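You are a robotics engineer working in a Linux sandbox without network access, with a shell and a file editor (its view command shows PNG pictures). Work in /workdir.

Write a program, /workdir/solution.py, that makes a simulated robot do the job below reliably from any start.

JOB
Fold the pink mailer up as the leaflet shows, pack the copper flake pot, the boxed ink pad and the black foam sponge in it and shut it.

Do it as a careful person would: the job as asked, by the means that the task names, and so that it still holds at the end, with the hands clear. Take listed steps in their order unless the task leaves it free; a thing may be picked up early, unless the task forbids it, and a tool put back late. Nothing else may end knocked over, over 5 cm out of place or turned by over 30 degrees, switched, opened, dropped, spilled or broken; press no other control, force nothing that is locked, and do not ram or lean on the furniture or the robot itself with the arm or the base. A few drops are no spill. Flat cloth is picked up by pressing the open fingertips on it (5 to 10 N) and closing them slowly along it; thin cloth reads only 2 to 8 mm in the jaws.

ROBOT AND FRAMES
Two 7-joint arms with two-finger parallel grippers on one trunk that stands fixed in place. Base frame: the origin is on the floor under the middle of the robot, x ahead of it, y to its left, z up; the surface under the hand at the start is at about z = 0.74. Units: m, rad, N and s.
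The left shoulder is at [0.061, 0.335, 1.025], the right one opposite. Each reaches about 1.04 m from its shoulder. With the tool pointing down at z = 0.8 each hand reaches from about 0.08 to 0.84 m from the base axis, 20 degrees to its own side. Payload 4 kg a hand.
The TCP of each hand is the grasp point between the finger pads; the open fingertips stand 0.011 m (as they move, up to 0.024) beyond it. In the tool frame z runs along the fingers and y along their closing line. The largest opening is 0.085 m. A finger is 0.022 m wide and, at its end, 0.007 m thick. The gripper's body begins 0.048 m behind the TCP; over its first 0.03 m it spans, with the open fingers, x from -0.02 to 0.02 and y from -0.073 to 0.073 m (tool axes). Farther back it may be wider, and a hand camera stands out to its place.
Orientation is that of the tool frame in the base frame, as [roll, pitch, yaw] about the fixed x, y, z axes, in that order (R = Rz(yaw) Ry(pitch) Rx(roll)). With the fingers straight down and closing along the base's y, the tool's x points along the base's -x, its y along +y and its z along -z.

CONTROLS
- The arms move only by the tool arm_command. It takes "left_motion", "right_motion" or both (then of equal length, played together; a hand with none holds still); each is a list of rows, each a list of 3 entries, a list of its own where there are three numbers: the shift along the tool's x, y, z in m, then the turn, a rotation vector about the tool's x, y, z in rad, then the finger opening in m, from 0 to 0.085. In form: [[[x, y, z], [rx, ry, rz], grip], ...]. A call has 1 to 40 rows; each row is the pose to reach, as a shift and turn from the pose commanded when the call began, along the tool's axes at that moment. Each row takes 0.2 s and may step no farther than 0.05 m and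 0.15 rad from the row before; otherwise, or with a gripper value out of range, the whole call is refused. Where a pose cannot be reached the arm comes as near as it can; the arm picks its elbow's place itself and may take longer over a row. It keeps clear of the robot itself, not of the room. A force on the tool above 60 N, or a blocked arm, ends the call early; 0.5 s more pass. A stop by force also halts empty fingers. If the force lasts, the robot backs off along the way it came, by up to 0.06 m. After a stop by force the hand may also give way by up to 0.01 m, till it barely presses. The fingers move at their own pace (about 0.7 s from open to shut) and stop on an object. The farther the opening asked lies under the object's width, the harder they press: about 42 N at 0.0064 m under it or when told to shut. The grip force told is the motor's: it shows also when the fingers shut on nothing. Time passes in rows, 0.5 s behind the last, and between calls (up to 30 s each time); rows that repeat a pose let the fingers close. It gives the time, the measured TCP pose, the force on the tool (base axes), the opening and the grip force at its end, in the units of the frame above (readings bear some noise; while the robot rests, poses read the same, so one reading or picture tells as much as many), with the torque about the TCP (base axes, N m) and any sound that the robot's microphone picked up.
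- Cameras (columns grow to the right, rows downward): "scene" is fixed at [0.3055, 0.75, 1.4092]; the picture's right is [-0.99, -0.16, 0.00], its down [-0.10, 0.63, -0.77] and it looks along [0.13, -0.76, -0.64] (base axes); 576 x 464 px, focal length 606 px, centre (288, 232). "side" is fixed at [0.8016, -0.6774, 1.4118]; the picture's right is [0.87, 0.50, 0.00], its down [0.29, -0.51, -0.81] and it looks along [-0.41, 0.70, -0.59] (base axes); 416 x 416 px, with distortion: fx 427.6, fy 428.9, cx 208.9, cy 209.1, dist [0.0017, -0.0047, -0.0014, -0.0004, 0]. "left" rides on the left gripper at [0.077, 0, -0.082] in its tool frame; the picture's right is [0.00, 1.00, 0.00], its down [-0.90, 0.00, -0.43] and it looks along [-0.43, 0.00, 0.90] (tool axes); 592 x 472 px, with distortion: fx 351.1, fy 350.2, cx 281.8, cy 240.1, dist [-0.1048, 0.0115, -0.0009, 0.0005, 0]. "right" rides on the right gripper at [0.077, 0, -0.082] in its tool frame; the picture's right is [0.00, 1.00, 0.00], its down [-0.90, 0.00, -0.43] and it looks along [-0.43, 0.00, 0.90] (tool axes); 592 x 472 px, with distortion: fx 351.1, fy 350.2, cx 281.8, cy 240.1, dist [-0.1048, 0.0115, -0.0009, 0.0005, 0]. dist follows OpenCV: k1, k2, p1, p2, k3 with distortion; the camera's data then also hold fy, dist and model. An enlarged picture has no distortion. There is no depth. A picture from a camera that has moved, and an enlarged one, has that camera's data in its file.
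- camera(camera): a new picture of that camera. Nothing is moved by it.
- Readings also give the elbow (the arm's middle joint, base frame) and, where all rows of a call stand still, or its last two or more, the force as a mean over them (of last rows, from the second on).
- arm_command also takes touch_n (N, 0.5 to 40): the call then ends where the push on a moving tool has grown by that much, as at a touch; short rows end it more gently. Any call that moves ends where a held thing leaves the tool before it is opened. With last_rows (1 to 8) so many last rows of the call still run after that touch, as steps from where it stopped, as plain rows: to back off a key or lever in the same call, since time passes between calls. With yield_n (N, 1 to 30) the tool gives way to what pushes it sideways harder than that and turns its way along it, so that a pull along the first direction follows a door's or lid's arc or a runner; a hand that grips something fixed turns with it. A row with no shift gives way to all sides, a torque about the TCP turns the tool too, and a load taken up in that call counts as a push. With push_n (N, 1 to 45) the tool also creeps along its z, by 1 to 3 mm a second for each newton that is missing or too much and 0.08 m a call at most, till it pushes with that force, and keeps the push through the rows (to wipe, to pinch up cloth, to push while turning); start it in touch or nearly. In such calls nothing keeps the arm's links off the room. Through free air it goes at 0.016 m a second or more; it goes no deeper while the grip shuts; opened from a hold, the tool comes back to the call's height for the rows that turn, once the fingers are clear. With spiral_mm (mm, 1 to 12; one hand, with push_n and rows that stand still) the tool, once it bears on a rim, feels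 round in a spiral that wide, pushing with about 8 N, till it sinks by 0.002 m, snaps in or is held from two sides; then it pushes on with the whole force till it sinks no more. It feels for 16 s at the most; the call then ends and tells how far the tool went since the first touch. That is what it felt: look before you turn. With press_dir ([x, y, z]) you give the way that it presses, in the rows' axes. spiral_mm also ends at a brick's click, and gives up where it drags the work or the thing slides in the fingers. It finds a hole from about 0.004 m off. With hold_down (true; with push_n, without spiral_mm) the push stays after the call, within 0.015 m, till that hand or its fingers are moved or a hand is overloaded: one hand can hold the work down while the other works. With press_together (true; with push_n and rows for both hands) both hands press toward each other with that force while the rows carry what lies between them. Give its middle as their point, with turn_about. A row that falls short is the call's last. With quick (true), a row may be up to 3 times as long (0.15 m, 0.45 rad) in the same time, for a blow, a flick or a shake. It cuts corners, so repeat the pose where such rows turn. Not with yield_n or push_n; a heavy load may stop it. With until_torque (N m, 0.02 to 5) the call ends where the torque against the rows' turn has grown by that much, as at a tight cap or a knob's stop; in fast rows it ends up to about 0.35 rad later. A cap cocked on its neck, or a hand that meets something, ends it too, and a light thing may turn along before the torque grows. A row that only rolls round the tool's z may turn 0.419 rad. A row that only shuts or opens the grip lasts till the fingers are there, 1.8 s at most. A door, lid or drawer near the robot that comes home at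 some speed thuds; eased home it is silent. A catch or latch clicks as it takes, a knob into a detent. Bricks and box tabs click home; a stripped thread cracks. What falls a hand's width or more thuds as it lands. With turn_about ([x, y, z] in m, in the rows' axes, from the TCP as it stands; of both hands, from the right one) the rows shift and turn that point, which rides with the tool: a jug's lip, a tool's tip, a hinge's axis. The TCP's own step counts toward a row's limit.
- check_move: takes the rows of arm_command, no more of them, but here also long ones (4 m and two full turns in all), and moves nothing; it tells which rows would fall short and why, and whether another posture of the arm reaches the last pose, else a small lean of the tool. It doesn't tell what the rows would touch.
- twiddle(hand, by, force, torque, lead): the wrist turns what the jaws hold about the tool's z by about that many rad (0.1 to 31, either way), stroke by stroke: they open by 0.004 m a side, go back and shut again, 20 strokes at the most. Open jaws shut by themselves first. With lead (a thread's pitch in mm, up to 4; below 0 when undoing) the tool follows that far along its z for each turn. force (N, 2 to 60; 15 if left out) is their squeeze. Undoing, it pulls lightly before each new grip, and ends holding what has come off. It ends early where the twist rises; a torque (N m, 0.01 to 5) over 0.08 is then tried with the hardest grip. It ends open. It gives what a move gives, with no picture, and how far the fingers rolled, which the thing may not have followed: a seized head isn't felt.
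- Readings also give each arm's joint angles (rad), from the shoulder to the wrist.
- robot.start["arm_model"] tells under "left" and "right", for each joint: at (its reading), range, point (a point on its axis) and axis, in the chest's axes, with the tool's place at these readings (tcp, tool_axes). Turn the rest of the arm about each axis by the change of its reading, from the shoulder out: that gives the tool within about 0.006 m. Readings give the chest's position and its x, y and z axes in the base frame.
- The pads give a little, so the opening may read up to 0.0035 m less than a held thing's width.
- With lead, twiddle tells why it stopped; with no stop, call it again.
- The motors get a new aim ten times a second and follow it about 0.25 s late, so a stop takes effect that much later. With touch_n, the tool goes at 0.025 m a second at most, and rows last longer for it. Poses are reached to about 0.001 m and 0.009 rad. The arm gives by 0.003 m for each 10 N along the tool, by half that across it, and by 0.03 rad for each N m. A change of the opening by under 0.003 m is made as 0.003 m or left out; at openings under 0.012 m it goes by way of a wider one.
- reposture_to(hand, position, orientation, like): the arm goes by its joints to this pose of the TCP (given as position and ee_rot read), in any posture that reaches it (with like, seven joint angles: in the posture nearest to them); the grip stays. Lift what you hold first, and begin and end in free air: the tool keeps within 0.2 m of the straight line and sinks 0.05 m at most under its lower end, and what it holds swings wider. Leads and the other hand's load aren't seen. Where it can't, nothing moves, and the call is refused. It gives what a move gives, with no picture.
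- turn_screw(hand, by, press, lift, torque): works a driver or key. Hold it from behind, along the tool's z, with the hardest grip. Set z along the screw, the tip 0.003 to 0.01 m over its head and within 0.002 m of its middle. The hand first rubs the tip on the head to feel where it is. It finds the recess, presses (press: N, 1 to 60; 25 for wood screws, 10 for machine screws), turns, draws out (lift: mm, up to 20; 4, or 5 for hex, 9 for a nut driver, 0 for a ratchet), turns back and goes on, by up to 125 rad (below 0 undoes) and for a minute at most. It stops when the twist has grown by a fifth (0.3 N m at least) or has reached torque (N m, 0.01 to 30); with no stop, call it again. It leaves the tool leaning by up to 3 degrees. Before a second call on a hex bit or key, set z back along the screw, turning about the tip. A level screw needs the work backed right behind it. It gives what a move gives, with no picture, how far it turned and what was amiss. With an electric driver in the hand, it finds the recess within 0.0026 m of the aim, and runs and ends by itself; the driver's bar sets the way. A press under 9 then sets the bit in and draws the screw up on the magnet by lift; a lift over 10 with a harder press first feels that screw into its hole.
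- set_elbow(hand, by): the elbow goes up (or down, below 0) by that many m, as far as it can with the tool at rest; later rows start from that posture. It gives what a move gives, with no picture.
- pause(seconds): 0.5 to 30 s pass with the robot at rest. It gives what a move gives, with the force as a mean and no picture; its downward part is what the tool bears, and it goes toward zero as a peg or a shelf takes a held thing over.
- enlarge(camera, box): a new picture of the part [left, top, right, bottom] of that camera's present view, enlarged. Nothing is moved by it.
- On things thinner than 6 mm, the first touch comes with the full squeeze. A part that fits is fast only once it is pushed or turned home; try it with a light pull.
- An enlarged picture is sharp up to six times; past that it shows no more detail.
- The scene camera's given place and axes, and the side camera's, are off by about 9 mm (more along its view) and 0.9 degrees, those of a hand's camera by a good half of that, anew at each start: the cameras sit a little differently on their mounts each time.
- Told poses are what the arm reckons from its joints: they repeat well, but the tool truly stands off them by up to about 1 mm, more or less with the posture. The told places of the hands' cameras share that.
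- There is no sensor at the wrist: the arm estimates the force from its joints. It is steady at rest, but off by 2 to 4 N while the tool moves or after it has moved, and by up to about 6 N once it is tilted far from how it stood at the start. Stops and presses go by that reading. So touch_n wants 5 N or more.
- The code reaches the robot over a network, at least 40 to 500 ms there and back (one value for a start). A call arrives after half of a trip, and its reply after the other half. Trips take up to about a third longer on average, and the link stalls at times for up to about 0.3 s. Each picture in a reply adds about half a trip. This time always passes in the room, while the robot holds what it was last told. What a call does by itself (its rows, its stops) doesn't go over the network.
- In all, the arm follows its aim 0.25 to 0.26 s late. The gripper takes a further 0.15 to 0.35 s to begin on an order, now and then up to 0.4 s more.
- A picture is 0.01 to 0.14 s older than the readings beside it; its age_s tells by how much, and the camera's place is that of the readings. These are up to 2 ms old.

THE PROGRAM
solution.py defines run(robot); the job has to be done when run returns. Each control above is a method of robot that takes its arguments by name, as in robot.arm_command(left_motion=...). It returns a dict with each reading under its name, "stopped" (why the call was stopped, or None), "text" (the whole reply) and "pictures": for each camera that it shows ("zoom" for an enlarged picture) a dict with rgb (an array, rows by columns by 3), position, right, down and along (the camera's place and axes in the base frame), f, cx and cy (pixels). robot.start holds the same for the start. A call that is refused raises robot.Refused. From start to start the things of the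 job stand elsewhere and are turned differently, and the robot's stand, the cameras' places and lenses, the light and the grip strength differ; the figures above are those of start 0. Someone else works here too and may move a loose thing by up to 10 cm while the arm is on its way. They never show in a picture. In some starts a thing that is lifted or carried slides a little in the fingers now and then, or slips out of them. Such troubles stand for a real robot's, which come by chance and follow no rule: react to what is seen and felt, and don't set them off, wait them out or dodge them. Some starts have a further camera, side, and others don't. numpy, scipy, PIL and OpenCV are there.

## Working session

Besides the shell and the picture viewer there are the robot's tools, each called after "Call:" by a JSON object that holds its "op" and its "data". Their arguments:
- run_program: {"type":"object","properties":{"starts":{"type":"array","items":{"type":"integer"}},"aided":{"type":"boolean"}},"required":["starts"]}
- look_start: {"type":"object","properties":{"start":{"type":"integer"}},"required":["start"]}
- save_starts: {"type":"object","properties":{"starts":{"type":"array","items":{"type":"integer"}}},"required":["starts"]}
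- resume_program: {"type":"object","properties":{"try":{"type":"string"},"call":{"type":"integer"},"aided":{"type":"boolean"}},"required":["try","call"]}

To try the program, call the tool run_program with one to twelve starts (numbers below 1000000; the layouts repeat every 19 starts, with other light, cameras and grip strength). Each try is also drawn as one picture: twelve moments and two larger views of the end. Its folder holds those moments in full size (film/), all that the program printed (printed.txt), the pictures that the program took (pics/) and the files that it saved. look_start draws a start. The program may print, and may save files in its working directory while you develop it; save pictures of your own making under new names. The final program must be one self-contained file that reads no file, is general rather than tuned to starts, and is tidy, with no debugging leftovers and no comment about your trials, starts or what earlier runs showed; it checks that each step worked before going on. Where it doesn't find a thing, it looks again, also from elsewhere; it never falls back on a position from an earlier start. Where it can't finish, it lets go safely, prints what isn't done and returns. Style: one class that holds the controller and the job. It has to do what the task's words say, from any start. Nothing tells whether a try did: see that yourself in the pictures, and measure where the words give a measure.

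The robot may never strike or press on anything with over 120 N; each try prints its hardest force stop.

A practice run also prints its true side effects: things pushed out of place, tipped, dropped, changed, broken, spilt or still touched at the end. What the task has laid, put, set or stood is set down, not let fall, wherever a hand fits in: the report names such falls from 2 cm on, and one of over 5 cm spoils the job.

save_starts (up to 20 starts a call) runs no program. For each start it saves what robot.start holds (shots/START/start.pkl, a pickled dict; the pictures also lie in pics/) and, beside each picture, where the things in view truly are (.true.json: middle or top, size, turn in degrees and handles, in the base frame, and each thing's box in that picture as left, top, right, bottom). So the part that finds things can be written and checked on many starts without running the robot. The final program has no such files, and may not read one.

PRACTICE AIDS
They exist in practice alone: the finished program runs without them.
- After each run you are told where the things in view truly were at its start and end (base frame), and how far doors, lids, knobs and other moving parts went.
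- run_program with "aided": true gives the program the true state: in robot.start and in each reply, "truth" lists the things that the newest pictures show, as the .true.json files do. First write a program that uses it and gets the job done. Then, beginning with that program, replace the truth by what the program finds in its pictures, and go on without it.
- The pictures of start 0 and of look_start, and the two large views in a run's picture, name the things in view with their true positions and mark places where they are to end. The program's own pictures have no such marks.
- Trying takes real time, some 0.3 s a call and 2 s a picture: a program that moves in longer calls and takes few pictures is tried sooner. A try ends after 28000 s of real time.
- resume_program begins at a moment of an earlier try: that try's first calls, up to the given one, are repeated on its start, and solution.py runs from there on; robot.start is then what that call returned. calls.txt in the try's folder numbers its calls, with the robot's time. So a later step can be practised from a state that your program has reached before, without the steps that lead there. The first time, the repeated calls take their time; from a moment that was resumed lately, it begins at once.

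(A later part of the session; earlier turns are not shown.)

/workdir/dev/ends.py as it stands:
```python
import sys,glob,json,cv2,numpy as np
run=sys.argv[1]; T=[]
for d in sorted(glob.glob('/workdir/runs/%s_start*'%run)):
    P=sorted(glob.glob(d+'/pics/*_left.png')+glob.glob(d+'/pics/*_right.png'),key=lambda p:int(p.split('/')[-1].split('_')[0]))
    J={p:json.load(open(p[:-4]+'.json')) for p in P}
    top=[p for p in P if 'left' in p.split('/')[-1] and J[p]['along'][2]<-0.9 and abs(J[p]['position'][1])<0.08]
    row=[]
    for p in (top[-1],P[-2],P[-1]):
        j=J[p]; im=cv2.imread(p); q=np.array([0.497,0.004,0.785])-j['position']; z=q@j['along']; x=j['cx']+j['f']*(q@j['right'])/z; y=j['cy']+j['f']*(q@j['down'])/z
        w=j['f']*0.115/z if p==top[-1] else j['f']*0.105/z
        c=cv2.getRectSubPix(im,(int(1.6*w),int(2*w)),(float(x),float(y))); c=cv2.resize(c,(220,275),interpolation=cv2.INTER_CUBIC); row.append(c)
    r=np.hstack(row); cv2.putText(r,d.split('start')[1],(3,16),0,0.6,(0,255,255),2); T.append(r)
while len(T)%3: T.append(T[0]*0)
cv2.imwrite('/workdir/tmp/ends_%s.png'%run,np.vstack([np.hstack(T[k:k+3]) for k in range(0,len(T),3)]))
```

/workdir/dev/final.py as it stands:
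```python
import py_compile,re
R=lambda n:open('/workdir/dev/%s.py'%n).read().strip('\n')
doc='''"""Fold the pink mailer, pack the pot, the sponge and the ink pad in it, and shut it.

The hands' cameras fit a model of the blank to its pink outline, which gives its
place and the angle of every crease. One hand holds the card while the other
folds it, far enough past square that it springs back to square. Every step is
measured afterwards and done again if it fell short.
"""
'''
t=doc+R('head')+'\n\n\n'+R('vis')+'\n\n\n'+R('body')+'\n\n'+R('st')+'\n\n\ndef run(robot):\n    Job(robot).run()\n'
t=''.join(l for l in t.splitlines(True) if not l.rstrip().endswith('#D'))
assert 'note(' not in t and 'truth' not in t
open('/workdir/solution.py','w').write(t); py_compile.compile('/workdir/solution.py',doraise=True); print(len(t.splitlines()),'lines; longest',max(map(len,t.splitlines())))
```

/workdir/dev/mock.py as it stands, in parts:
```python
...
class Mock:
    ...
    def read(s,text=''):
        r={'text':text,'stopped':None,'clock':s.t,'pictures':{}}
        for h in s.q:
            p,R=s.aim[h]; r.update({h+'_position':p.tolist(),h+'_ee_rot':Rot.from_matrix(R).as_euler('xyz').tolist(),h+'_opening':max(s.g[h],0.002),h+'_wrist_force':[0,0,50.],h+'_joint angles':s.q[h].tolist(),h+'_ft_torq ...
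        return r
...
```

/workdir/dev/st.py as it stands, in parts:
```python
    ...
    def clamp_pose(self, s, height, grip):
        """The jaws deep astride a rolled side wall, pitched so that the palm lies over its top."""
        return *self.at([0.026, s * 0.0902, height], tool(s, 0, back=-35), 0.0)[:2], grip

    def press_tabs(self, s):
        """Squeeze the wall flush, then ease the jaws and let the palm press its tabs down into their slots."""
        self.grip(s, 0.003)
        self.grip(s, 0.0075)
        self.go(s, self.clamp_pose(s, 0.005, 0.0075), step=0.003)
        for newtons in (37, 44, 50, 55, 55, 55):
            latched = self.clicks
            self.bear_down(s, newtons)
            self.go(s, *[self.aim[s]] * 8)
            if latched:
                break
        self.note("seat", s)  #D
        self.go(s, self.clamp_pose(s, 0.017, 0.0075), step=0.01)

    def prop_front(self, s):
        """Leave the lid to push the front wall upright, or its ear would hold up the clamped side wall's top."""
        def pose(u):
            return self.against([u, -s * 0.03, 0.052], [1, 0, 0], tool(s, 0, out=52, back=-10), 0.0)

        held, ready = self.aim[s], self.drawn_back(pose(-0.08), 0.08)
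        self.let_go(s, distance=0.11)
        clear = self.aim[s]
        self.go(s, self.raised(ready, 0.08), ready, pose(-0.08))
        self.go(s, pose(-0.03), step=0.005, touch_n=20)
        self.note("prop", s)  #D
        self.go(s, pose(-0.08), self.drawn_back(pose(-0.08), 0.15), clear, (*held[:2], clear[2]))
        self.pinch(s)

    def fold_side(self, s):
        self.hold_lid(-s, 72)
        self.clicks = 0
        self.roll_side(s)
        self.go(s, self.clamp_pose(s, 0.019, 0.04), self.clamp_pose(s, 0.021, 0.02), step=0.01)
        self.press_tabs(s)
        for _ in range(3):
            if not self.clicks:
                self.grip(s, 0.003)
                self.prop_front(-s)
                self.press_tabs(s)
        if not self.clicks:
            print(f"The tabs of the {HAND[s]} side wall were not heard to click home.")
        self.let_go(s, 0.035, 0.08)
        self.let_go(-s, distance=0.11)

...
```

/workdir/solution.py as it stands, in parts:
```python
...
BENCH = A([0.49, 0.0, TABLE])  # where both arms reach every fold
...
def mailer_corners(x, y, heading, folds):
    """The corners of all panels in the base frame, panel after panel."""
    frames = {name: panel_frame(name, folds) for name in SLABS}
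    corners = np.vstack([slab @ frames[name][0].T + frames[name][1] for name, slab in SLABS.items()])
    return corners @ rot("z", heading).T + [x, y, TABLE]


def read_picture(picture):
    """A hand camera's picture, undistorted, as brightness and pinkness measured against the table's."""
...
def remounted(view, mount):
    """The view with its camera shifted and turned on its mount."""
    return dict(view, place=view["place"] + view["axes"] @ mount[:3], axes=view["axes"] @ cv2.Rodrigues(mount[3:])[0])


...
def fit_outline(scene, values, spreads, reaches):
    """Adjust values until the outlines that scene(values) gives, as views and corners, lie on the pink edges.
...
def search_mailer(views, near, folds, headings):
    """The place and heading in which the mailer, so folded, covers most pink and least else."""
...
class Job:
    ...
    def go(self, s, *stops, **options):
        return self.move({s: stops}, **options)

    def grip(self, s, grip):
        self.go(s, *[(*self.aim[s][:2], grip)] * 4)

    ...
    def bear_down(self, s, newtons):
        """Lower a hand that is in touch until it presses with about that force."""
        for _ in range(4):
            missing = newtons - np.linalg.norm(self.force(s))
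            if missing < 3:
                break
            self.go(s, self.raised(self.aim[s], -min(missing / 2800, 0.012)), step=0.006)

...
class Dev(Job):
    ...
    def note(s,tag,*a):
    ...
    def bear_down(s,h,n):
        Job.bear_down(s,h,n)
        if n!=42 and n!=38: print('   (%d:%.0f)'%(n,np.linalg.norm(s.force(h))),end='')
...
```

Call:
{"op": "resume_program", "data": {"try": "077_start61234", "call": 238, "aided": true}}

```text
start 61234: the program ran to its end; ended at 555 s after 36 calls; force stops 0; side effects: none; picture: runs/079_start61234/film.png
truly, at the start (base frame, m): pink mailer middle [0.541, 0.041, 0.741], turned -110.0 degrees; copper flake pot middle [0.52, 0.337, 0.756], turned 46.0 degrees; pink mailer inside top [0.545, 0.04, 0.743], turned -110.0 degrees; boxed ink pad middle [0.439, -0.24, 0.751], turned -169.0 degrees; black foam sponge middle [0.608, -0.259, 0.749]; pink mailer right inner wall middle [0.475, -0.141, 0.741], turned to 0.0 degrees (shut 90.0, open 0.0); pink mailer left front ear middle [0.499, 0.179, 0.741], turned to -0.0 degrees (shut 90.0, open 0.0); pink mailer right wall top middle [0.487, -0.109, 0.741], turned to 0.0 degrees (shut 90.0, open 0.0); pink mailer right outer wall middle [0.499, -0.076, 0.741], turned to -0.0 degrees (shut 90.0, open 0.0); pink mailer right back ear middle [0.584, -0.096, 0.741], turned to 0.0 degrees (shut 90.0, open 0.0); pink mailer left wall top middle [0.596, 0.192, 0.741], turned to 0.0 degrees (shut 90.0, open 0.0); pink mailer left inner wall middle [0.608, 0.224, 0.741], turned to 0.0 degrees (shut 90.0, open 0.0); pink mailer left outer wall middle [0.584, 0.159, 0.741], turned to -0.0 degrees (shut 90.0, open 0.0); pink mailer front wall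 middle [0.459, 0.071, 0.741], turned to 0.0 degrees (shut 90.0, open 0.0); pink mailer right front ear middle [0.421, -0.037, 0.741], turned to -0.0 degrees (shut 90.0, open 0.0); pink mailer right lid wing middle [0.67, -0.117, 0.741], turned to 0.0 degrees (shut 90.0, open 0.0)
truly, at the end (base frame, m): pink mailer middle [0.495, 0.001, 0.741], turned -90.0 degrees; copper flake pot middle [0.519, 0.439, 0.756], turned 46.0 degrees; pink mailer inside top [0.499, 0.001, 0.743], turned -90.0 degrees; boxed ink pad middle [0.44, -0.439, 0.751], turned -169.0 degrees; black foam sponge middle [0.62, -0.42, 0.749]; pink mailer right wall top middle [0.495, -0.089, 0.804], turned to 91.8 degrees (shut 90.0, open 0.0); pink mailer right front ear middle [0.463, -0.089, 0.773], turned to 89.5 degrees (shut 90.0, open 0.0); pink mailer right inner wall middle [0.495, -0.085, 0.773], turned to 87.5 degrees (shut 90.0, open 0.0); pink mailer right outer wall middle [0.495, -0.092, 0.773], turned to 89.6 degrees (shut 90.0, open 0.0); pink mailer right lid wing middle [0.55, -0.104, 0.86], turned to -1.4 degrees (shut 90.0, open 0.0); pink mailer left lid wing middle [0.55, 0.106, 0.86], turned to -1.0 degrees (shut 90.0, open 0.0); pink mailer front wall middle [0.437, 0.001, 0.773], turned to 87.8 degrees (shut 90.0, open 0.0); pink mailer lid middle [0.55, 0.001, 0.859], turned to -0.3 degrees (shut 90.0, open 0.0); pink mailer back wall middle [0.551, 0.001, 0.773], turned to 91.1 degrees (shut 90.0, open 0.0); pink mailer tuck flap middle [0.548, 0.001, 0.942], turned to 0.0 degrees (shut 90.0, open 0.0); pink mailer left back ear middle [0.526, 0.092, 0.771], turned to 88.5 degrees (shut 90.0, open 0.0)
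truly, parts that move: pink mailer right inner wall turns from 90 (shut) to 0 (open) degrees: 0 at the start, 0 to 121.7 on the way, 87.5 at the end; pink mailer left front ear turns from 90 (shut) to 0 (open) degrees: -0 at the start, -0 to -0 on the way, -0 at the end; pink mailer right wall top turns from 90 (shut) to 0 (open) degrees: 0 at the start, 0 to 93 on the way, 91.8 at the end; pink mailer right outer wall turns from 90 (shut) to 0 (open) degrees: -0 at the start, -0 to 90.4 on the way, 89.6 at the end; pink mailer right back ear turns from 90 (shut) to 0 (open) degrees: 0 at the start, 0 to 0 on the way, 0 at the end; pink mailer left wall top turns from 90 (shut) to 0 (open) degrees: 0 at the start, 0 to 0 on the way, 0 at the end; pink mailer left inner wall turns from 90 (shut) to 0 (open) degrees: 0 at the start, 0 to 0 on the way, 0 at the end; pink mailer left outer wall turns from 90 (shut) to 0 (open) degrees: -0 at the start, -0 to -0 on the way, -0 at the end
   (37:37)   held #242 r[27 -89 16] e[0 1 16] F[-10 -1 35] g9.5
   (44:41)   held #244 r[27 -89 15] e[1 1 18] F[-11 -2 39] g9.5
   (50:49)   held #247 r[27 -89 15] e[1 1 22] F[-11 -3 47] g9.5
   (55:53)   held #249 r[27 -89 14] e[1 1 25] F[-12 -4 51] g9.5
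   (55:53)   held #250 r[27 -89 14] e[1 1 25] F[-12 -4 51] g9.5
   (55:53)   >> 251 heard: click, click
   held #251 r[27 -89 13] e[1 2 23] F[-11 -3 49] g9.9
  #254 held B=91 F=84 Lbe=88 Lw=-2 Rfe=90 Ri=96 Ro=90 Rt=84 ('[10 1 2]', 1, 0)
   (55:53)   held #256 r[28 -89 13] e[1 1 24] F[-12 -4 52] g9.9
  #259 held B=91 F=88 Lbe=88 Lw=-2 Rfe=90 Ri=90 Ro=90 Rt=90 ('[10 1 2]', 1, 0)
   (55:53)   held #260 r[28 -89 12] e[2 2 24] F[-11 -4 51] g9.9
  #263 held B=91 F=88 Lbe=88 Lw=-2 Rfe=90 Ri=89 Ro=90 Rt=92 ('[10 1 2]', 2, 0)
   (55:52)   held #264 r[28 -88 12] e[2 2 24] F[-11 -4 51] g9.9
  #267 held B=91 F=88 Lbe=88 Lw=-2 Rfe=90 Ri=88 Ro=90 Rt=93 ('[10 1 2]', 2, 0)
  #274 free B=91 F=88 Lbe=88 Rfe=90 Ri=88 Ro=90 Rt=92 ('[5 1 1]', 0, 0)
```

```bash
cd /workdir && python3 - <<'E'
p='/workdir/dev/st.py'; t=open(p).read()
a=t.index('    def press_tabs'); b=t.index('    def prop_front')
t=t[:a]+'''    def press_tabs(self, s):
        """Squeeze the wall flush, then ease the jaws and let the palm press its tabs down into their slots.

        Tabs click before they are all the way in, so the press outlasts the click. Tells whether they are home.
        """
        self.grip(s, 0.003)
        self.grip(s, 0.0075)
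        self.go(s, self.clamp_pose(s, 0.005, 0.0075), step=0.003)
        for newtons in (37, 44, 50, 55, 55, 55):
            if self.clicks:
                break
            self.bear_down(s, newtons)
            self.go(s, *[self.aim[s]] * 8)
        latched = self.clicks > 0
        if latched:
            self.bear_down(s, newtons)
            self.go(s, *[self.aim[s]] * 24)
        self.note("seat", s)  #D
        self.go(s, self.clamp_pose(s, 0.017, 0.0075), step=0.01)
        return latched

'''+t[b:]
old='''        self.press_tabs(s)
        for _ in range(3):
            if not self.clicks:
                self.grip(s, 0.003)
                self.prop_front(-s)
                self.press_tabs(s)
        if not self.clicks:
            print('''
new='''        for again in range(4):
            if again:
                self.grip(s, 0.003)
                self.prop_front(-s)
            if self.press_tabs(s):
                break
        else:
            print('''
assert old in t; open(p,'w').write(t.replace(old,new))
E
python3 dev/final.py && diff dev/final_076.py solution.py; python3 - <<'E'
import sys,glob,json,cv2,numpy as np
sys.path.insert(0,'/workdir')
import solution as S
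A=np.array
def load(p):
    j=json.load(open(p[:-4]+'.json')); j['rgb']=cv2.imread(p)[:,:,::-1].copy(); return j
for d in sorted(glob.glob('/workdir/runs/07[3467]_start*')):
    P=sorted(glob.glob(d+'/pics/*_left.png')+glob.glob(d+'/pics/*_right.png'))[2:12]
    views=[dict(S.read_picture(load(p)),side=1 if p.endswith('left.png') else -1) for p in P]
    x,y,h=S.search_mailer(views[:4],S.BENCH[:2],{},range(-180,180,5))
    def scene(values):
        c=S.mailer_corners(*values[:3],{})
        return [(S.remounted(v,values[3:9] if v['side']==1 else values[9:]),c) for v in views]
    v,met=S.fit_outline(scene,[x,y,h]+[0]*12,A([0.02,0.02,5]+([0.005]*3+[0.01]*3)*2),(24,14,8,5,4))
    print(d.split('start')[1],'%.2f'%met,v[:3].round(3) if d.endswith('227') else '',end='; ')
E
```

```text
1202 lines; longest 120
120,122c120,121
<     table = clear & (np.abs(red - green) < 0.2) & (light >= np.percentile(light[clear], 90) - 0.6)
<     if not table.any():
<         table = clear
---
>     bright = clear & (light >= np.percentile(light[clear], 90) - 0.6)
>     table = bright & (red - green < np.percentile((red - green)[bright], 10) + 0.15)
1027c1026,1029
<         """Squeeze the wall flush, then ease the jaws and let the palm press its tabs down into their slots."""
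---
>         """Squeeze the wall flush, then ease the jaws and let the palm press its tabs down into their slots.
> 
>         Tabs click before they are all the way in, so the press outlasts the click. Tells whether they are home.
>         """
1032c1034,1035
<             latched = self.clicks
---
>             if self.clicks:
>                 break
1035,1036c1038,1041
<             if latched:
<                 break
---
>         latched = self.clicks > 0
>         if latched:
>             self.bear_down(s, newtons)
>             self.go(s, *[self.aim[s]] * 24)
1037a1043
>         return latched
1057,1059c1063,1064
<         self.press_tabs(s)
<         for _ in range(3):
<             if not self.clicks:
---
>         for again in range(4):
>             if again:
1062,1063c1067,1069
<                 self.press_tabs(s)
<         if not self.clicks:
---
>             if self.press_tabs(s):
>                 break
>         else:
100 0.95 ; 101 0.94 ; 102 0.95 ; 103 0.94 ; 104 0.94 ; 105 0.94 ; 106 0.95 ; 107 0.95 ; 108 0.93 ; 109 0.95 ; 110 0.95 ; 111 0.94 ; 112 0.95 ; 113 0.95 ; 114 0.96 ; 115 0.95 ; 116 0.92 ; 117 0.94 ; 118 0.94 ; 2401 0.94 ; 35082 0.95 ; 420013 0.95 ; 77777 0.94 ; 901234 0.95 ; 209 0.96 ; 210 0.95 ; 211 0.93 ; 212 0.93 ; 213 0.95 ; 214 0.94 ; 215 0.93 ; 216 0.95 ; 217 0.94 ; 218 0.94 ; 219 0.95 ; 220 0.95 ; 221 0.95 ; 222 0.94 ; 223 0.90 ; 224 0.95 ; 225 0.95 ; 226 0.95 ; 227 0.95 [ 0.542  0.072 59.909]; 300017 0.95 ; 5130 0.95 ; 61234 0.95 ; 654321 0.93 ; 999001 0.96 ; 
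```

Call:
{"op": "save_starts", "data": {"starts": [1900,1901,1902,1903,1904,1905,1906,1907,1908,1909,1910,1911,1912,1913,1914,1915,1916,1917,1918,1919]}}

```text
shots/1900: start.pkl, pics/000_scene.true.json, pics/000_right.true.json, pics/000_left.true.json, pics/000_side.true.json
shots/1901: start.pkl, pics/000_scene.true.json, pics/000_right.true.json, pics/000_left.true.json, pics/000_side.true.json
shots/1902: start.pkl, pics/000_scene.true.json, pics/000_right.true.json, pics/000_left.true.json, pics/000_side.true.json
shots/1903: start.pkl, pics/000_scene.true.json, pics/000_right.true.json, pics/000_left.true.json, pics/000_side.true.json
shots/1904: start.pkl, pics/000_scene.true.json, pics/000_right.true.json, pics/000_left.true.json, pics/000_side.true.json
shots/1905: start.pkl, pics/000_scene.true.json, pics/000_right.true.json, pics/000_left.true.json, pics/000_side.true.json
shots/1906: start.pkl, pics/000_scene.true.json, pics/000_right.true.json, pics/000_left.true.json, pics/000_side.true.json
shots/1907: start.pkl, pics/000_scene.true.json, pics/000_right.true.json, pics/000_left.true.json, pics/000_side.true.json
shots/1908: start.pkl, pics/000_scene.true.json, pics/000_right.true.json, pics/000_left.true.json, pics/000_side.true.json
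shots/1909: start.pkl, pics/000_scene.true.json, pics/000_right.true.json, pics/000_left.true.json, pics/000_side.true.json
shots/1910: start.pkl, pics/000_scene.true.json, pics/000_right.true.json, pics/000_left.true.json, pics/000_side.true.json
shots/1911: start.pkl, pics/000_scene.true.json, pics/000_right.true.json, pics/000_left.true.json, pics/000_side.true.json
shots/1912: start.pkl, pics/000_scene.true.json, pics/000_right.true.json, pics/000_left.true.json, pics/000_side.true.json
shots/1913: start.pkl, pics/000_scene.true.json, pics/000_right.true.json, pics/000_left.true.json, pics/000_side.true.json
shots/1914: start.pkl, pics/000_scene.true.json, pics/000_right.true.json, pics/000_left.true.json, pics/000_side.true.json
shots/1915: start.pkl, pics/000_scene.true.json, pics/000_right.true.json, pics/000_left.true.json, pics/000_side.true.json
shots/1916: start.pkl, pics/000_scene.true.json, pics/000_right.true.json, pics/000_left.true.json, pics/000_side.true.json
shots/1917: start.pkl, pics/000_scene.true.json, pics/000_right.true.json, pics/000_left.true.json, pics/000_side.true.json
shots/1918: start.pkl, pics/000_scene.true.json, pics/000_right.true.json, pics/000_left.true.json, pics/000_side.true.json
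shots/1919: start.pkl, pics/000_scene.true.json, pics/000_right.true.json, pics/000_left.true.json, pics/000_side.true.json
```

Call:
{"op": "save_starts", "data": {"starts": [1920,1921,1922,1923,1924,1925,1926,1927,1928,1929,1930,1931,1932,1933,1934,1935,1936,1937,1938,1939]}}

```text
shots/1920: start.pkl, pics/000_scene.true.json, pics/000_right.true.json, pics/000_left.true.json, pics/000_side.true.json
shots/1921: start.pkl, pics/000_scene.true.json, pics/000_right.true.json, pics/000_left.true.json, pics/000_side.true.json
shots/1922: start.pkl, pics/000_scene.true.json, pics/000_right.true.json, pics/000_left.true.json, pics/000_side.true.json
shots/1923: start.pkl, pics/000_scene.true.json, pics/000_right.true.json, pics/000_left.true.json, pics/000_side.true.json
shots/1924: start.pkl, pics/000_scene.true.json, pics/000_right.true.json, pics/000_left.true.json, pics/000_side.true.json
shots/1925: start.pkl, pics/000_scene.true.json, pics/000_right.true.json, pics/000_left.true.json, pics/000_side.true.json
shots/1926: start.pkl, pics/000_scene.true.json, pics/000_right.true.json, pics/000_left.true.json, pics/000_side.true.json
shots/1927: start.pkl, pics/000_scene.true.json, pics/000_right.true.json, pics/000_left.true.json, pics/000_side.true.json
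shots/1928: start.pkl, pics/000_scene.true.json, pics/000_right.true.json, pics/000_left.true.json, pics/000_side.true.json
shots/1929: start.pkl, pics/000_scene.true.json, pics/000_right.true.json, pics/000_left.true.json, pics/000_side.true.json
shots/1930: start.pkl, pics/000_scene.true.json, pics/000_right.true.json, pics/000_left.true.json, pics/000_side.true.json
shots/1931: start.pkl, pics/000_scene.true.json, pics/000_right.true.json, pics/000_left.true.json, pics/000_side.true.json
shots/1932: start.pkl, pics/000_scene.true.json, pics/000_right.true.json, pics/000_left.true.json, pics/000_side.true.json
shots/1933: start.pkl, pics/000_scene.true.json, pics/000_right.true.json, pics/000_left.true.json, pics/000_side.true.json
shots/1934: start.pkl, pics/000_scene.true.json, pics/000_right.true.json, pics/000_left.true.json, pics/000_side.true.json
shots/1935: start.pkl, pics/000_scene.true.json, pics/000_right.true.json, pics/000_left.true.json, pics/000_side.true.json
shots/1936: start.pkl, pics/000_scene.true.json, pics/000_right.true.json, pics/000_left.true.json, pics/000_side.true.json
shots/1937: start.pkl, pics/000_scene.true.json, pics/000_right.true.json, pics/000_left.true.json, pics/000_side.true.json
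shots/1938: start.pkl, pics/000_scene.true.json, pics/000_right.true.json, pics/000_left.true.json, pics/000_side.true.json
shots/1939: start.pkl, pics/000_scene.true.json, pics/000_right.true.json, pics/000_left.true.json, pics/000_side.true.json
```

Call:
{"op": "save_starts", "data": {"starts": [1940,1941,1942,1943,1944,1945,1946,1947,1948,1949,1950,1951,1952,1953,1954,1955,1956,1957,1958,1959]}}

```text
shots/1940: start.pkl, pics/000_scene.true.json, pics/000_right.true.json, pics/000_left.true.json, pics/000_side.true.json
shots/1941: start.pkl, pics/000_scene.true.json, pics/000_right.true.json, pics/000_left.true.json, pics/000_side.true.json
shots/1942: start.pkl, pics/000_scene.true.json, pics/000_right.true.json, pics/000_left.true.json, pics/000_side.true.json
shots/1943: start.pkl, pics/000_scene.true.json, pics/000_right.true.json, pics/000_left.true.json, pics/000_side.true.json
shots/1944: start.pkl, pics/000_scene.true.json, pics/000_right.true.json, pics/000_left.true.json, pics/000_side.true.json
shots/1945: start.pkl, pics/000_scene.true.json, pics/000_right.true.json, pics/000_left.true.json, pics/000_side.true.json
shots/1946: start.pkl, pics/000_scene.true.json, pics/000_right.true.json, pics/000_left.true.json, pics/000_side.true.json
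shots/1947: start.pkl, pics/000_scene.true.json, pics/000_right.true.json, pics/000_left.true.json, pics/000_side.true.json
shots/1948: start.pkl, pics/000_scene.true.json, pics/000_right.true.json, pics/000_left.true.json, pics/000_side.true.json
shots/1949: start.pkl, pics/000_scene.true.json, pics/000_right.true.json, pics/000_left.true.json, pics/000_side.true.json
shots/1950: start.pkl, pics/000_scene.true.json, pics/000_right.true.json, pics/000_left.true.json, pics/000_side.true.json
shots/1951: start.pkl, pics/000_scene.true.json, pics/000_right.true.json, pics/000_left.true.json, pics/000_side.true.json
shots/1952: start.pkl, pics/000_scene.true.json, pics/000_right.true.json, pics/000_left.true.json, pics/000_side.true.json
shots/1953: start.pkl, pics/000_scene.true.json, pics/000_right.true.json, pics/000_left.true.json, pics/000_side.true.json
shots/1954: start.pkl, pics/000_scene.true.json, pics/000_right.true.json, pics/000_left.true.json, pics/000_side.true.json
shots/1955: start.pkl, pics/000_scene.true.json, pics/000_right.true.json, pics/000_left.true.json, pics/000_side.true.json
shots/1956: start.pkl, pics/000_scene.true.json, pics/000_right.true.json, pics/000_left.true.json, pics/000_side.true.json
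shots/1957: start.pkl, pics/000_scene.true.json, pics/000_right.true.json, pics/000_left.true.json, pics/000_side.true.json
shots/1958: start.pkl, pics/000_scene.true.json, pics/000_right.true.json, pics/000_left.true.json, pics/000_side.true.json
shots/1959: start.pkl, pics/000_scene.true.json, pics/000_right.true.json, pics/000_left.true.json, pics/000_side.true.json
```

Call:
{"op": "save_starts", "data": {"starts": [1960,1961,1962,1963,1964,1965,1966,1967,1968,1969,1970,1971,1972,1973,1974,1975,1976,1977,1978,1979]}}

```text
shots/1960: start.pkl, pics/000_scene.true.json, pics/000_right.true.json, pics/000_left.true.json, pics/000_side.true.json
shots/1961: start.pkl, pics/000_scene.true.json, pics/000_right.true.json, pics/000_left.true.json, pics/000_side.true.json
shots/1962: start.pkl, pics/000_scene.true.json, pics/000_right.true.json, pics/000_left.true.json, pics/000_side.true.json
shots/1963: start.pkl, pics/000_scene.true.json, pics/000_right.true.json, pics/000_left.true.json, pics/000_side.true.json
shots/1964: start.pkl, pics/000_scene.true.json, pics/000_right.true.json, pics/000_left.true.json, pics/000_side.true.json
shots/1965: start.pkl, pics/000_scene.true.json, pics/000_right.true.json, pics/000_left.true.json, pics/000_side.true.json
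shots/1966: start.pkl, pics/000_scene.true.json, pics/000_right.true.json, pics/000_left.true.json, pics/000_side.true.json
shots/1967: start.pkl, pics/000_scene.true.json, pics/000_right.true.json, pics/000_left.true.json, pics/000_side.true.json
shots/1968: start.pkl, pics/000_scene.true.json, pics/000_right.true.json, pics/000_left.true.json, pics/000_side.true.json
shots/1969: start.pkl, pics/000_scene.true.json, pics/000_right.true.json, pics/000_left.true.json, pics/000_side.true.json
shots/1970: start.pkl, pics/000_scene.true.json, pics/000_right.true.json, pics/000_left.true.json, pics/000_side.true.json
shots/1971: start.pkl, pics/000_scene.true.json, pics/000_right.true.json, pics/000_left.true.json, pics/000_side.true.json
shots/1972: start.pkl, pics/000_scene.true.json, pics/000_right.true.json, pics/000_left.true.json, pics/000_side.true.json
shots/1973: start.pkl, pics/000_scene.true.json, pics/000_right.true.json, pics/000_left.true.json, pics/000_side.true.json
shots/1974: start.pkl, pics/000_scene.true.json, pics/000_right.true.json, pics/000_left.true.json, pics/000_side.true.json
shots/1975: start.pkl, pics/000_scene.true.json, pics/000_right.true.json, pics/000_left.true.json, pics/000_side.true.json
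shots/1976: start.pkl, pics/000_scene.true.json, pics/000_right.true.json, pics/000_left.true.json, pics/000_side.true.json
shots/1977: start.pkl, pics/000_scene.true.json, pics/000_right.true.json, pics/000_left.true.json, pics/000_side.true.json
shots/1978: start.pkl, pics/000_scene.true.json, pics/000_right.true.json, pics/000_left.true.json, pics/000_side.true.json
shots/1979: start.pkl, pics/000_scene.true.json, pics/000_right.true.json, pics/000_left.true.json, pics/000_side.true.json
```

```bash
cd /workdir && cat > tmp/rank.py <<'E'
import sys,glob,json,cv2,numpy as np
sys.path.insert(0,'/workdir')
import solution as S
A=np.array
def load(p):
    j=json.load(open(p[:-4]+'.json')); j['rgb']=cv2.imread(p)[:,:,::-1].copy(); return j
def feats(p):
    j=load(p); v=S.read_picture(j)
    lens=v['lens']; rgb=cv2.undistort(j['rgb'].astype(np.float32),lens,A(j['dist'],float))
    r,g,b=np.log(rgb+8).transpose(2,0,1); c=v['clear']>0
    t=c&(v['tint']<0.08)&(np.abs(v['light'])<0.3); t=cv2.erode(t.astype(np.uint8),np.ones((5,5)))>0
    k=cv2.erode((c&(v['pink']>0.12)&(v['light']>-0.8)).astype(np.uint8),np.ones((9,9)))>0
    L=np.log(j['rgb'].astype(np.float32)+8).mean(2); grain=np.median(np.abs(L-cv2.GaussianBlur(L,(0,0),2))[t])
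    return [np.median((r-g)[t]),np.median((g-b)[t]),np.median(((r+g+b)/3)[t]),grain*100,np.median(v['pink'][k]) if k.sum()>3000 else np.nan]
for name,pat in(('run','/workdir/runs/07[3467]_start*'),('saved','/workdir/shots/19??')):
    K=[(d.split('start')[-1].split('/')[-1]+h[0],d+'/pics/000_%s.png'%h) for d in sorted(glob.glob(pat)) for h in('left','right')]
    F=A([feats(p) for _,p in K]); print(name)
    for i,n in enumerate(('r-g','g-b','light','grain','pink')):
        o=[k for k in np.argsort(F[:,i]) if np.isfinite(F[k,i])]
        print(' ',n,'median %.2f'%np.nanmedian(F[:,i]),' '.join('%s:%.2f'%(K[k][0],F[k,i]) for k in o[:4]),'...',' '.join('%s:%.2f'%(K[k][0],F[k,i]) for k in o[-4:]))
E
python3 tmp/rank.py
```

```text
run
  r-g median 0.03 227l:-0.14 225l:-0.09 209l:-0.05 209r:-0.05 ... 61234r:0.08 219r:0.09 111r:0.11 102l:0.11
  g-b median 0.05 227l:-0.04 209r:-0.04 5130l:-0.01 118r:-0.01 ... 215l:0.10 103l:0.10 219r:0.10 102l:0.12
  light median 5.08 61234r:4.74 2401l:4.82 213l:4.89 118l:4.90 ... 104l:5.27 214r:5.31 211r:5.31 212l:5.31
  grain median 0.47 112r:0.24 654321l:0.26 111l:0.27 217r:0.27 ... 218l:0.98 5130r:1.01 221l:1.02 225r:1.09
  pink median 0.30 654321l:0.28 110l:0.28 215l:0.28 211l:0.28 ... 227r:0.31 420013r:0.31 216r:0.31 61234r:0.31
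saved
  r-g median 0.03 1977r:-0.04 1966r:-0.04 1946l:-0.04 1920r:-0.04 ... 1914r:0.09 1919r:0.09 1965r:0.09 1929r:0.12
  g-b median 0.05 1935l:-0.03 1925r:-0.02 1941r:-0.02 1931l:-0.02 ... 1929r:0.12 1900l:0.12 1957l:0.12 1975l:0.12
  light median 5.07 1970l:4.83 1910l:4.84 1902l:4.84 1941l:4.84 ... 1906l:5.33 1934r:5.34 1907r:5.36 1959r:5.37
  grain median 0.47 1972r:0.22 1926l:0.23 1920l:0.24 1968l:0.24 ... 1960r:1.01 1902l:1.04 1919r:1.04 1916l:1.05
  pink median 0.30 1926l:0.28 1906l:0.28 1907l:0.28 1974l:0.28 ... 1900r:0.31 1952r:0.31 1976r:0.31 1948r:0.39
```

```bash
cd /workdir && python3 dev/final.py && cp solution.py dev/final_080.py && sed -i 's/    row=\[\]/    if not top: continue\n    row=[]/' dev/ends.py && python3 dev/ends.py 077
```

```text
1202 lines; longest 120
```

Call:
{"op": "run_program", "data": {"starts": [227,1929,1959,1902,1916,1935,1975,1941,1919,1907,1970,1948]}}

```text
start 227: the program ran to its end; ended at 847 s after 404 calls; force stops 0; side effects: none; picture: runs/084_start227/film.png
truly, at the start (base frame, m): pink mailer middle [0.542, 0.072, 0.741], turned -30.0 degrees; copper flake pot middle [0.409, 0.39, 0.756], turned -69.0 degrees; pink mailer inside top [0.544, 0.075, 0.743], turned -30.0 degrees; boxed ink pad middle [0.438, -0.222, 0.751], turned -151.0 degrees; black foam sponge middle [0.565, -0.289, 0.749]; pink mailer left lid wing middle [0.538, 0.276, 0.741], turned to 0.0 degrees (shut 90.0, open 0.0); pink mailer left back ear middle [0.486, 0.204, 0.741], turned to 0.0 degrees (shut 90.0, open 0.0); pink mailer lid middle [0.629, 0.223, 0.741], turned to -0.0 degrees (shut 90.0, open 0.0); pink mailer tuck flap middle [0.671, 0.294, 0.741], turned to -0.0 degrees (shut 90.0, open 0.0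); pink mailer back wall middle [0.586, 0.148, 0.741], turned to -0.0 degrees (shut 90.0, open 0.0); pink mailer right front ear middle [0.598, -0.061, 0.741], turned to -0.0 degrees (shut 90.0, open 0.0); pink mailer left outer wall middle [0.433, 0.134, 0.741], turned to -0.0 degrees (shut 90.0, open 0.0); pink mailer left wall top middle [0.403, 0.152, 0.741], turned to 0.0 degrees (shut 90.0, open 0.0); pink mailer left inner wall middle [0.374, 0.169, 0.741], turned to 0.0 degrees (shut 90.0, open 0.0); pink mailer front wall middle [0.498, -0.004, 0.741], turned to 0.0 degrees (shut 90.0, open 0.0); pink mailer right lid wing middle [0.72, 0.17, 0.741], turned to 0.0 degrees (shut 90.0, open 0.0)
truly, at the end (base frame, m): pink mailer middle [0.502, 0.008, 0.741], turned -90.0 degrees; copper flake pot middle [0.525, 0.031, 0.759], turned -87.0 degrees; pink mailer inside top [0.506, 0.008, 0.743], turned -90.0 degrees; boxed ink pad middle [0.475, 0.018, 0.754], turned -90.0 degrees; black foam sponge middle [0.531, -0.023, 0.752]; pink mailer left wall top middle [0.501, 0.098, 0.804], turned to 93.3 degrees (shut 90.0, open 0.0); pink mailer right wall top middle [0.502, -0.082, 0.804], turned to 93.5 degrees (shut 90.0, open 0.0); pink mailer left front ear middle [0.469, 0.098, 0.772], turned to 89.5 degrees (shut 90.0, open 0.0); pink mailer left outer wall middle [0.501, 0.101, 0.773], turned to 89.6 degrees (shut 90.0, open 0.0); pink mailer left inner wall middle [0.501, 0.094, 0.773], turned to 86.0 degrees (shut 90.0, open 0.0); pink mailer left lid wing middle [0.502, 0.088, 0.779], turned to 95.3 degrees (shut 90.0, open 0.0); pink mailer right front ear middle [0.47, -0.082, 0.772], turned to 89.5 degrees (shut 90.0, open 0.0); pink mailer right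 outer wall middle [0.502, -0.086, 0.773], turned to 89.6 degrees (shut 90.0, open 0.0); pink mailer left back ear middle [0.532, 0.098, 0.771], turned to 89.5 degrees (shut 90.0, open 0.0); pink mailer right inner wall middle [0.502, -0.079, 0.773], turned to 85.8 degrees (shut 90.0, open 0.0); pink mailer right lid wing middle [0.503, -0.072, 0.779], turned to 95.4 degrees (shut 90.0, open 0.0)
truly, parts that move: pink mailer left lid wing turns from 90 (shut) to 0 (open) degrees: 0 at the start, -1.6 to 172 on the way, 95.3 at the end; pink mailer left back ear turns from 90 (shut) to 0 (open) degrees: 0 at the start, -1.3 to 172 on the way, 89.5 at the end; pink mailer lid turns from 90 (shut) to 0 (open) degrees: -0 at the start, -4.1 to 91.2 on the way, 91.2 at the end; pink mailer tuck flap turns from 90 (shut) to 0 (open) degrees: -0 at the start, -0 to 113.2 on the way, 88.3 at the end; pink mailer back wall turns from 90 (shut) to 0 (open) degrees: -0 at the start, -0.2 to 136.5 on the way, 91.1 at the end; pink mailer right front ear turns from 90 (shut) to 0 (open) degrees: -0 at the start, -36.3 to 172 on the way, 89.5 at the end; pink mailer left outer wall turns from 90 (shut) to 0 (open) degrees: -0 at the start, -0.2 to 90.4 on the way, 89.6 at the end; pink mailer left wall top turns from 90 (shut) to 0 (open) degrees: 0 at the start, 0 to 99.4 on the way, 93.3 at the end
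The mailer is folded, packed and shut.

start 1929: the program ran to its end; ended at 964 s after 444 calls; force stops 0; side effects: none; picture: runs/084_start1929/film.png
truly, at the start (base frame, m): pink mailer middle [0.35, -0.038, 0.741], turned -82.0 degrees; copper flake pot middle [0.37, 0.272, 0.756], turned -156.0 degrees; pink mailer inside top [0.354, -0.037, 0.743], turned -82.0 degrees; boxed ink pad middle [0.333, -0.406, 0.751], turned -105.0 degrees; black foam sponge middle [0.418, -0.358, 0.749]; pink mailer left outer wall middle [0.332, 0.086, 0.741], turned to -0.0 degrees (shut 90.0, open 0.0); pink mailer left back ear middle [0.419, 0.088, 0.741], turned to 0.0 degrees (shut 90.0, open 0.0); pink mailer back wall middle [0.437, -0.025, 0.741], turned to -0.0 degrees (shut 90.0, open 0.0); pink mailer left wall top middle [0.327, 0.12, 0.741], turned to 0.0 degrees (shut 90.0, open 0.0); pink mailer left front ear middle [0.248, 0.064, 0.741], turned to -0.0 degrees (shut 90.0, open 0.0); pink mailer front wall middle [0.263, -0.05, 0.741], turned to 0.0 degrees (shut 90.0, open 0.0); pink mailer left inner wall middle [0.322, 0.154, 0.741], turned to 0.0 degrees (shut 90.0, open 0.0); pink mailer left lid wing middle [0.508, 0.091, 0.741], turned to 0.0 degrees (shut 90.0, open 0.0); pink mailer lid middle [0.523, -0.013, 0.741], turned to -0.0 degrees (shut 90.0, open 0.0); pink mailer right back ear middle [0.452, -0.139, 0.741], turned to 0.0 degrees (shut 90.0, open 0.0); pink mailer right outer wall middle [0.368, -0.162, 0.741], turned to -0.0 degrees (shut 90.0, open 0.0)
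truly, at the end (base frame, m): pink mailer middle [0.496, 0.004, 0.741], turned -90.0 degrees; copper flake pot middle [0.52, 0.027, 0.759], turned 94.0 degrees; pink mailer inside top [0.5, 0.004, 0.743], turned -90.0 degrees; boxed ink pad middle [0.469, 0.015, 0.754], turned -90.0 degrees; black foam sponge middle [0.52, -0.027, 0.752]; pink mailer left wall top middle [0.496, 0.094, 0.804], turned to 92.6 degrees (shut 90.0, open 0.0); pink mailer right wall top middle [0.497, -0.086, 0.804], turned to 93.6 degrees (shut 90.0, open 0.0); pink mailer left front ear middle [0.464, 0.094, 0.772], turned to 89.5 degrees (shut 90.0, open 0.0); pink mailer left outer wall middle [0.496, 0.098, 0.773], turned to 89.6 degrees (shut 90.0, open 0.0); pink mailer right front ear middle [0.465, -0.086, 0.772], turned to 89.5 degrees (shut 90.0, open 0.0); pink mailer right outer wall middle [0.497, -0.09, 0.773], turned to 89.6 degrees (shut 90.0, open 0.0); pink mailer left inner wall middle [0.496, 0.09, 0.773], turned to 86.8 degrees (shut 90.0, open 0.0); pink mailer left lid wing middle [0.496, 0.084, 0.78], turned to 95.8 degrees (shut 90.0, open 0.0); pink mailer right inner wall middle [0.497, -0.082, 0.773], turned to 85.8 degrees (shut 90.0, open 0.0); pink mailer right lid wing middle [0.497, -0.076, 0.78], turned to 95.4 degrees (shut 90.0, open 0.0); pink mailer left back ear middle [0.527, 0.094, 0.771], turned to 89.5 degrees (shut 90.0, open 0.0)
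truly, parts that move: pink mailer left outer wall turns from 90 (shut) to 0 (open) degrees: -0 at the start, -0 to 90.4 on the way, 89.6 at the end; pink mailer left back ear turns from 90 (shut) to 0 (open) degrees: 0 at the start, -1.4 to 172 on the way, 89.5 at the end; pink mailer back wall turns from 90 (shut) to 0 (open) degrees: -0 at the start, -0.5 to 136.2 on the way, 91.1 at the end; pink mailer left wall top turns from 90 (shut) to 0 (open) degrees: 0 at the start, 0 to 98.2 on the way, 92.6 at the end; pink mailer left front ear turns from 90 (shut) to 0 (open) degrees: -0 at the start, -38.1 to 172 on the way, 89.5 at the end; pink mailer front wall turns from 90 (shut) to 0 (open) degrees: 0 at the start, 0 to 151.2 on the way, 89.2 at the end; pink mailer left inner wall turns from 90 (shut) to 0 (open) degrees: 0 at the start, 0 to 109.3 on the way, 86.8 at the end; pink mailer left lid wing turns from 90 (shut) to 0 (open) degrees: 0 at the start, -0.1 to 172 on the way, 95.8 at the end
While trying to pack the boxed ink pad: the fingers missed the boxed ink pad
The mailer is folded, packed and shut.

start 1959: the program ran to its end; ended at 855 s after 406 calls; force stops 0; side effects: none; picture: runs/084_start1959/film.png
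truly, at the start (base frame, m): pink mailer middle [0.55, -0.003, 0.741], turned -101.0 degrees; copper flake pot middle [0.427, 0.214, 0.756], turned -142.0 degrees; pink mailer inside top [0.554, -0.004, 0.743], turned -101.0 degrees; boxed ink pad middle [0.495, -0.313, 0.751], turned -121.0 degrees; black foam sponge middle [0.571, -0.321, 0.749]; pink mailer left front ear middle [0.486, 0.126, 0.741], turned to -0.0 degrees (shut 90.0, open 0.0); pink mailer left outer wall middle [0.573, 0.12, 0.741], turned to -0.0 degrees (shut 90.0, open 0.0); pink mailer left wall top middle [0.58, 0.154, 0.741], turned to 0.0 degrees (shut 90.0, open 0.0); pink mailer left inner wall middle [0.586, 0.188, 0.741], turned to 0.0 degrees (shut 90.0, open 0.0); pink mailer left back ear middle [0.656, 0.094, 0.741], turned to 0.0 degrees (shut 90.0, open 0.0); pink mailer front wall middle [0.464, 0.014, 0.741], turned to 0.0 degrees (shut 90.0, open 0.0); pink mailer right inner wall middle [0.513, -0.194, 0.741], turned to 0.0 degrees (shut 90.0, open 0.0); pink mailer right wall top middle [0.52, -0.16, 0.741], turned to 0.0 degrees (shut 90.0, open 0.0); pink mailer back wall middle [0.636, -0.019, 0.741], turned to -0.0 degrees (shut 90.0, open 0.0); pink mailer right outer wall middle [0.526, -0.126, 0.741], turned to -0.0 degrees (shut 90.0, open 0.0); pink mailer left lid wing middle [0.741, 0.068, 0.741], turned to 0.0 degrees (shut 90.0, open 0.0)
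truly, at the end (base frame, m): pink mailer middle [0.501, 0.007, 0.741], turned -89.0 degrees; copper flake pot middle [0.524, 0.03, 0.759], turned 88.0 degrees; pink mailer inside top [0.505, 0.007, 0.743], turned -89.0 degrees; boxed ink pad middle [0.472, 0.016, 0.754], turned -89.0 degrees; pink mailer left wall top middle [0.499, 0.097, 0.804], turned to 93.6 degrees (shut 90.0, open 0.0); pink mailer right wall top middle [0.503, -0.083, 0.804], turned to 92.1 degrees (shut 90.0, open 0.0); pink mailer left front ear middle [0.468, 0.096, 0.772], turned to 89.5 degrees (shut 90.0, open 0.0); pink mailer left outer wall middle [0.499, 0.1, 0.773], turned to 89.6 degrees (shut 90.0, open 0.0); pink mailer left lid wing middle [0.5, 0.087, 0.781], turned to 94.8 degrees (shut 90.0, open 0.0); pink mailer left inner wall middle [0.499, 0.093, 0.773], turned to 85.7 degrees (shut 90.0, open 0.0); pink mailer right outer wall middle [0.503, -0.087, 0.773], turned to 89.6 degrees (shut 90.0, open 0.0); pink mailer left back ear middle [0.53, 0.097, 0.771], turned to 89.5 degrees (shut 90.0, open 0.0); pink mailer right inner wall middle [0.503, -0.08, 0.773], turned to 87.3 degrees (shut 90.0, open 0.0); pink mailer right lid wing middle [0.503, -0.073, 0.781], turned to 95.4 degrees (shut 90.0, open 0.0); pink mailer right back ear middle [0.534, -0.083, 0.771], turned to 89.5 degrees (shut 90.0, open 0.0); pink mailer lid middle [0.502, 0.007, 0.804], turned to 89.6 degrees (shut 90.0, open 0.0)
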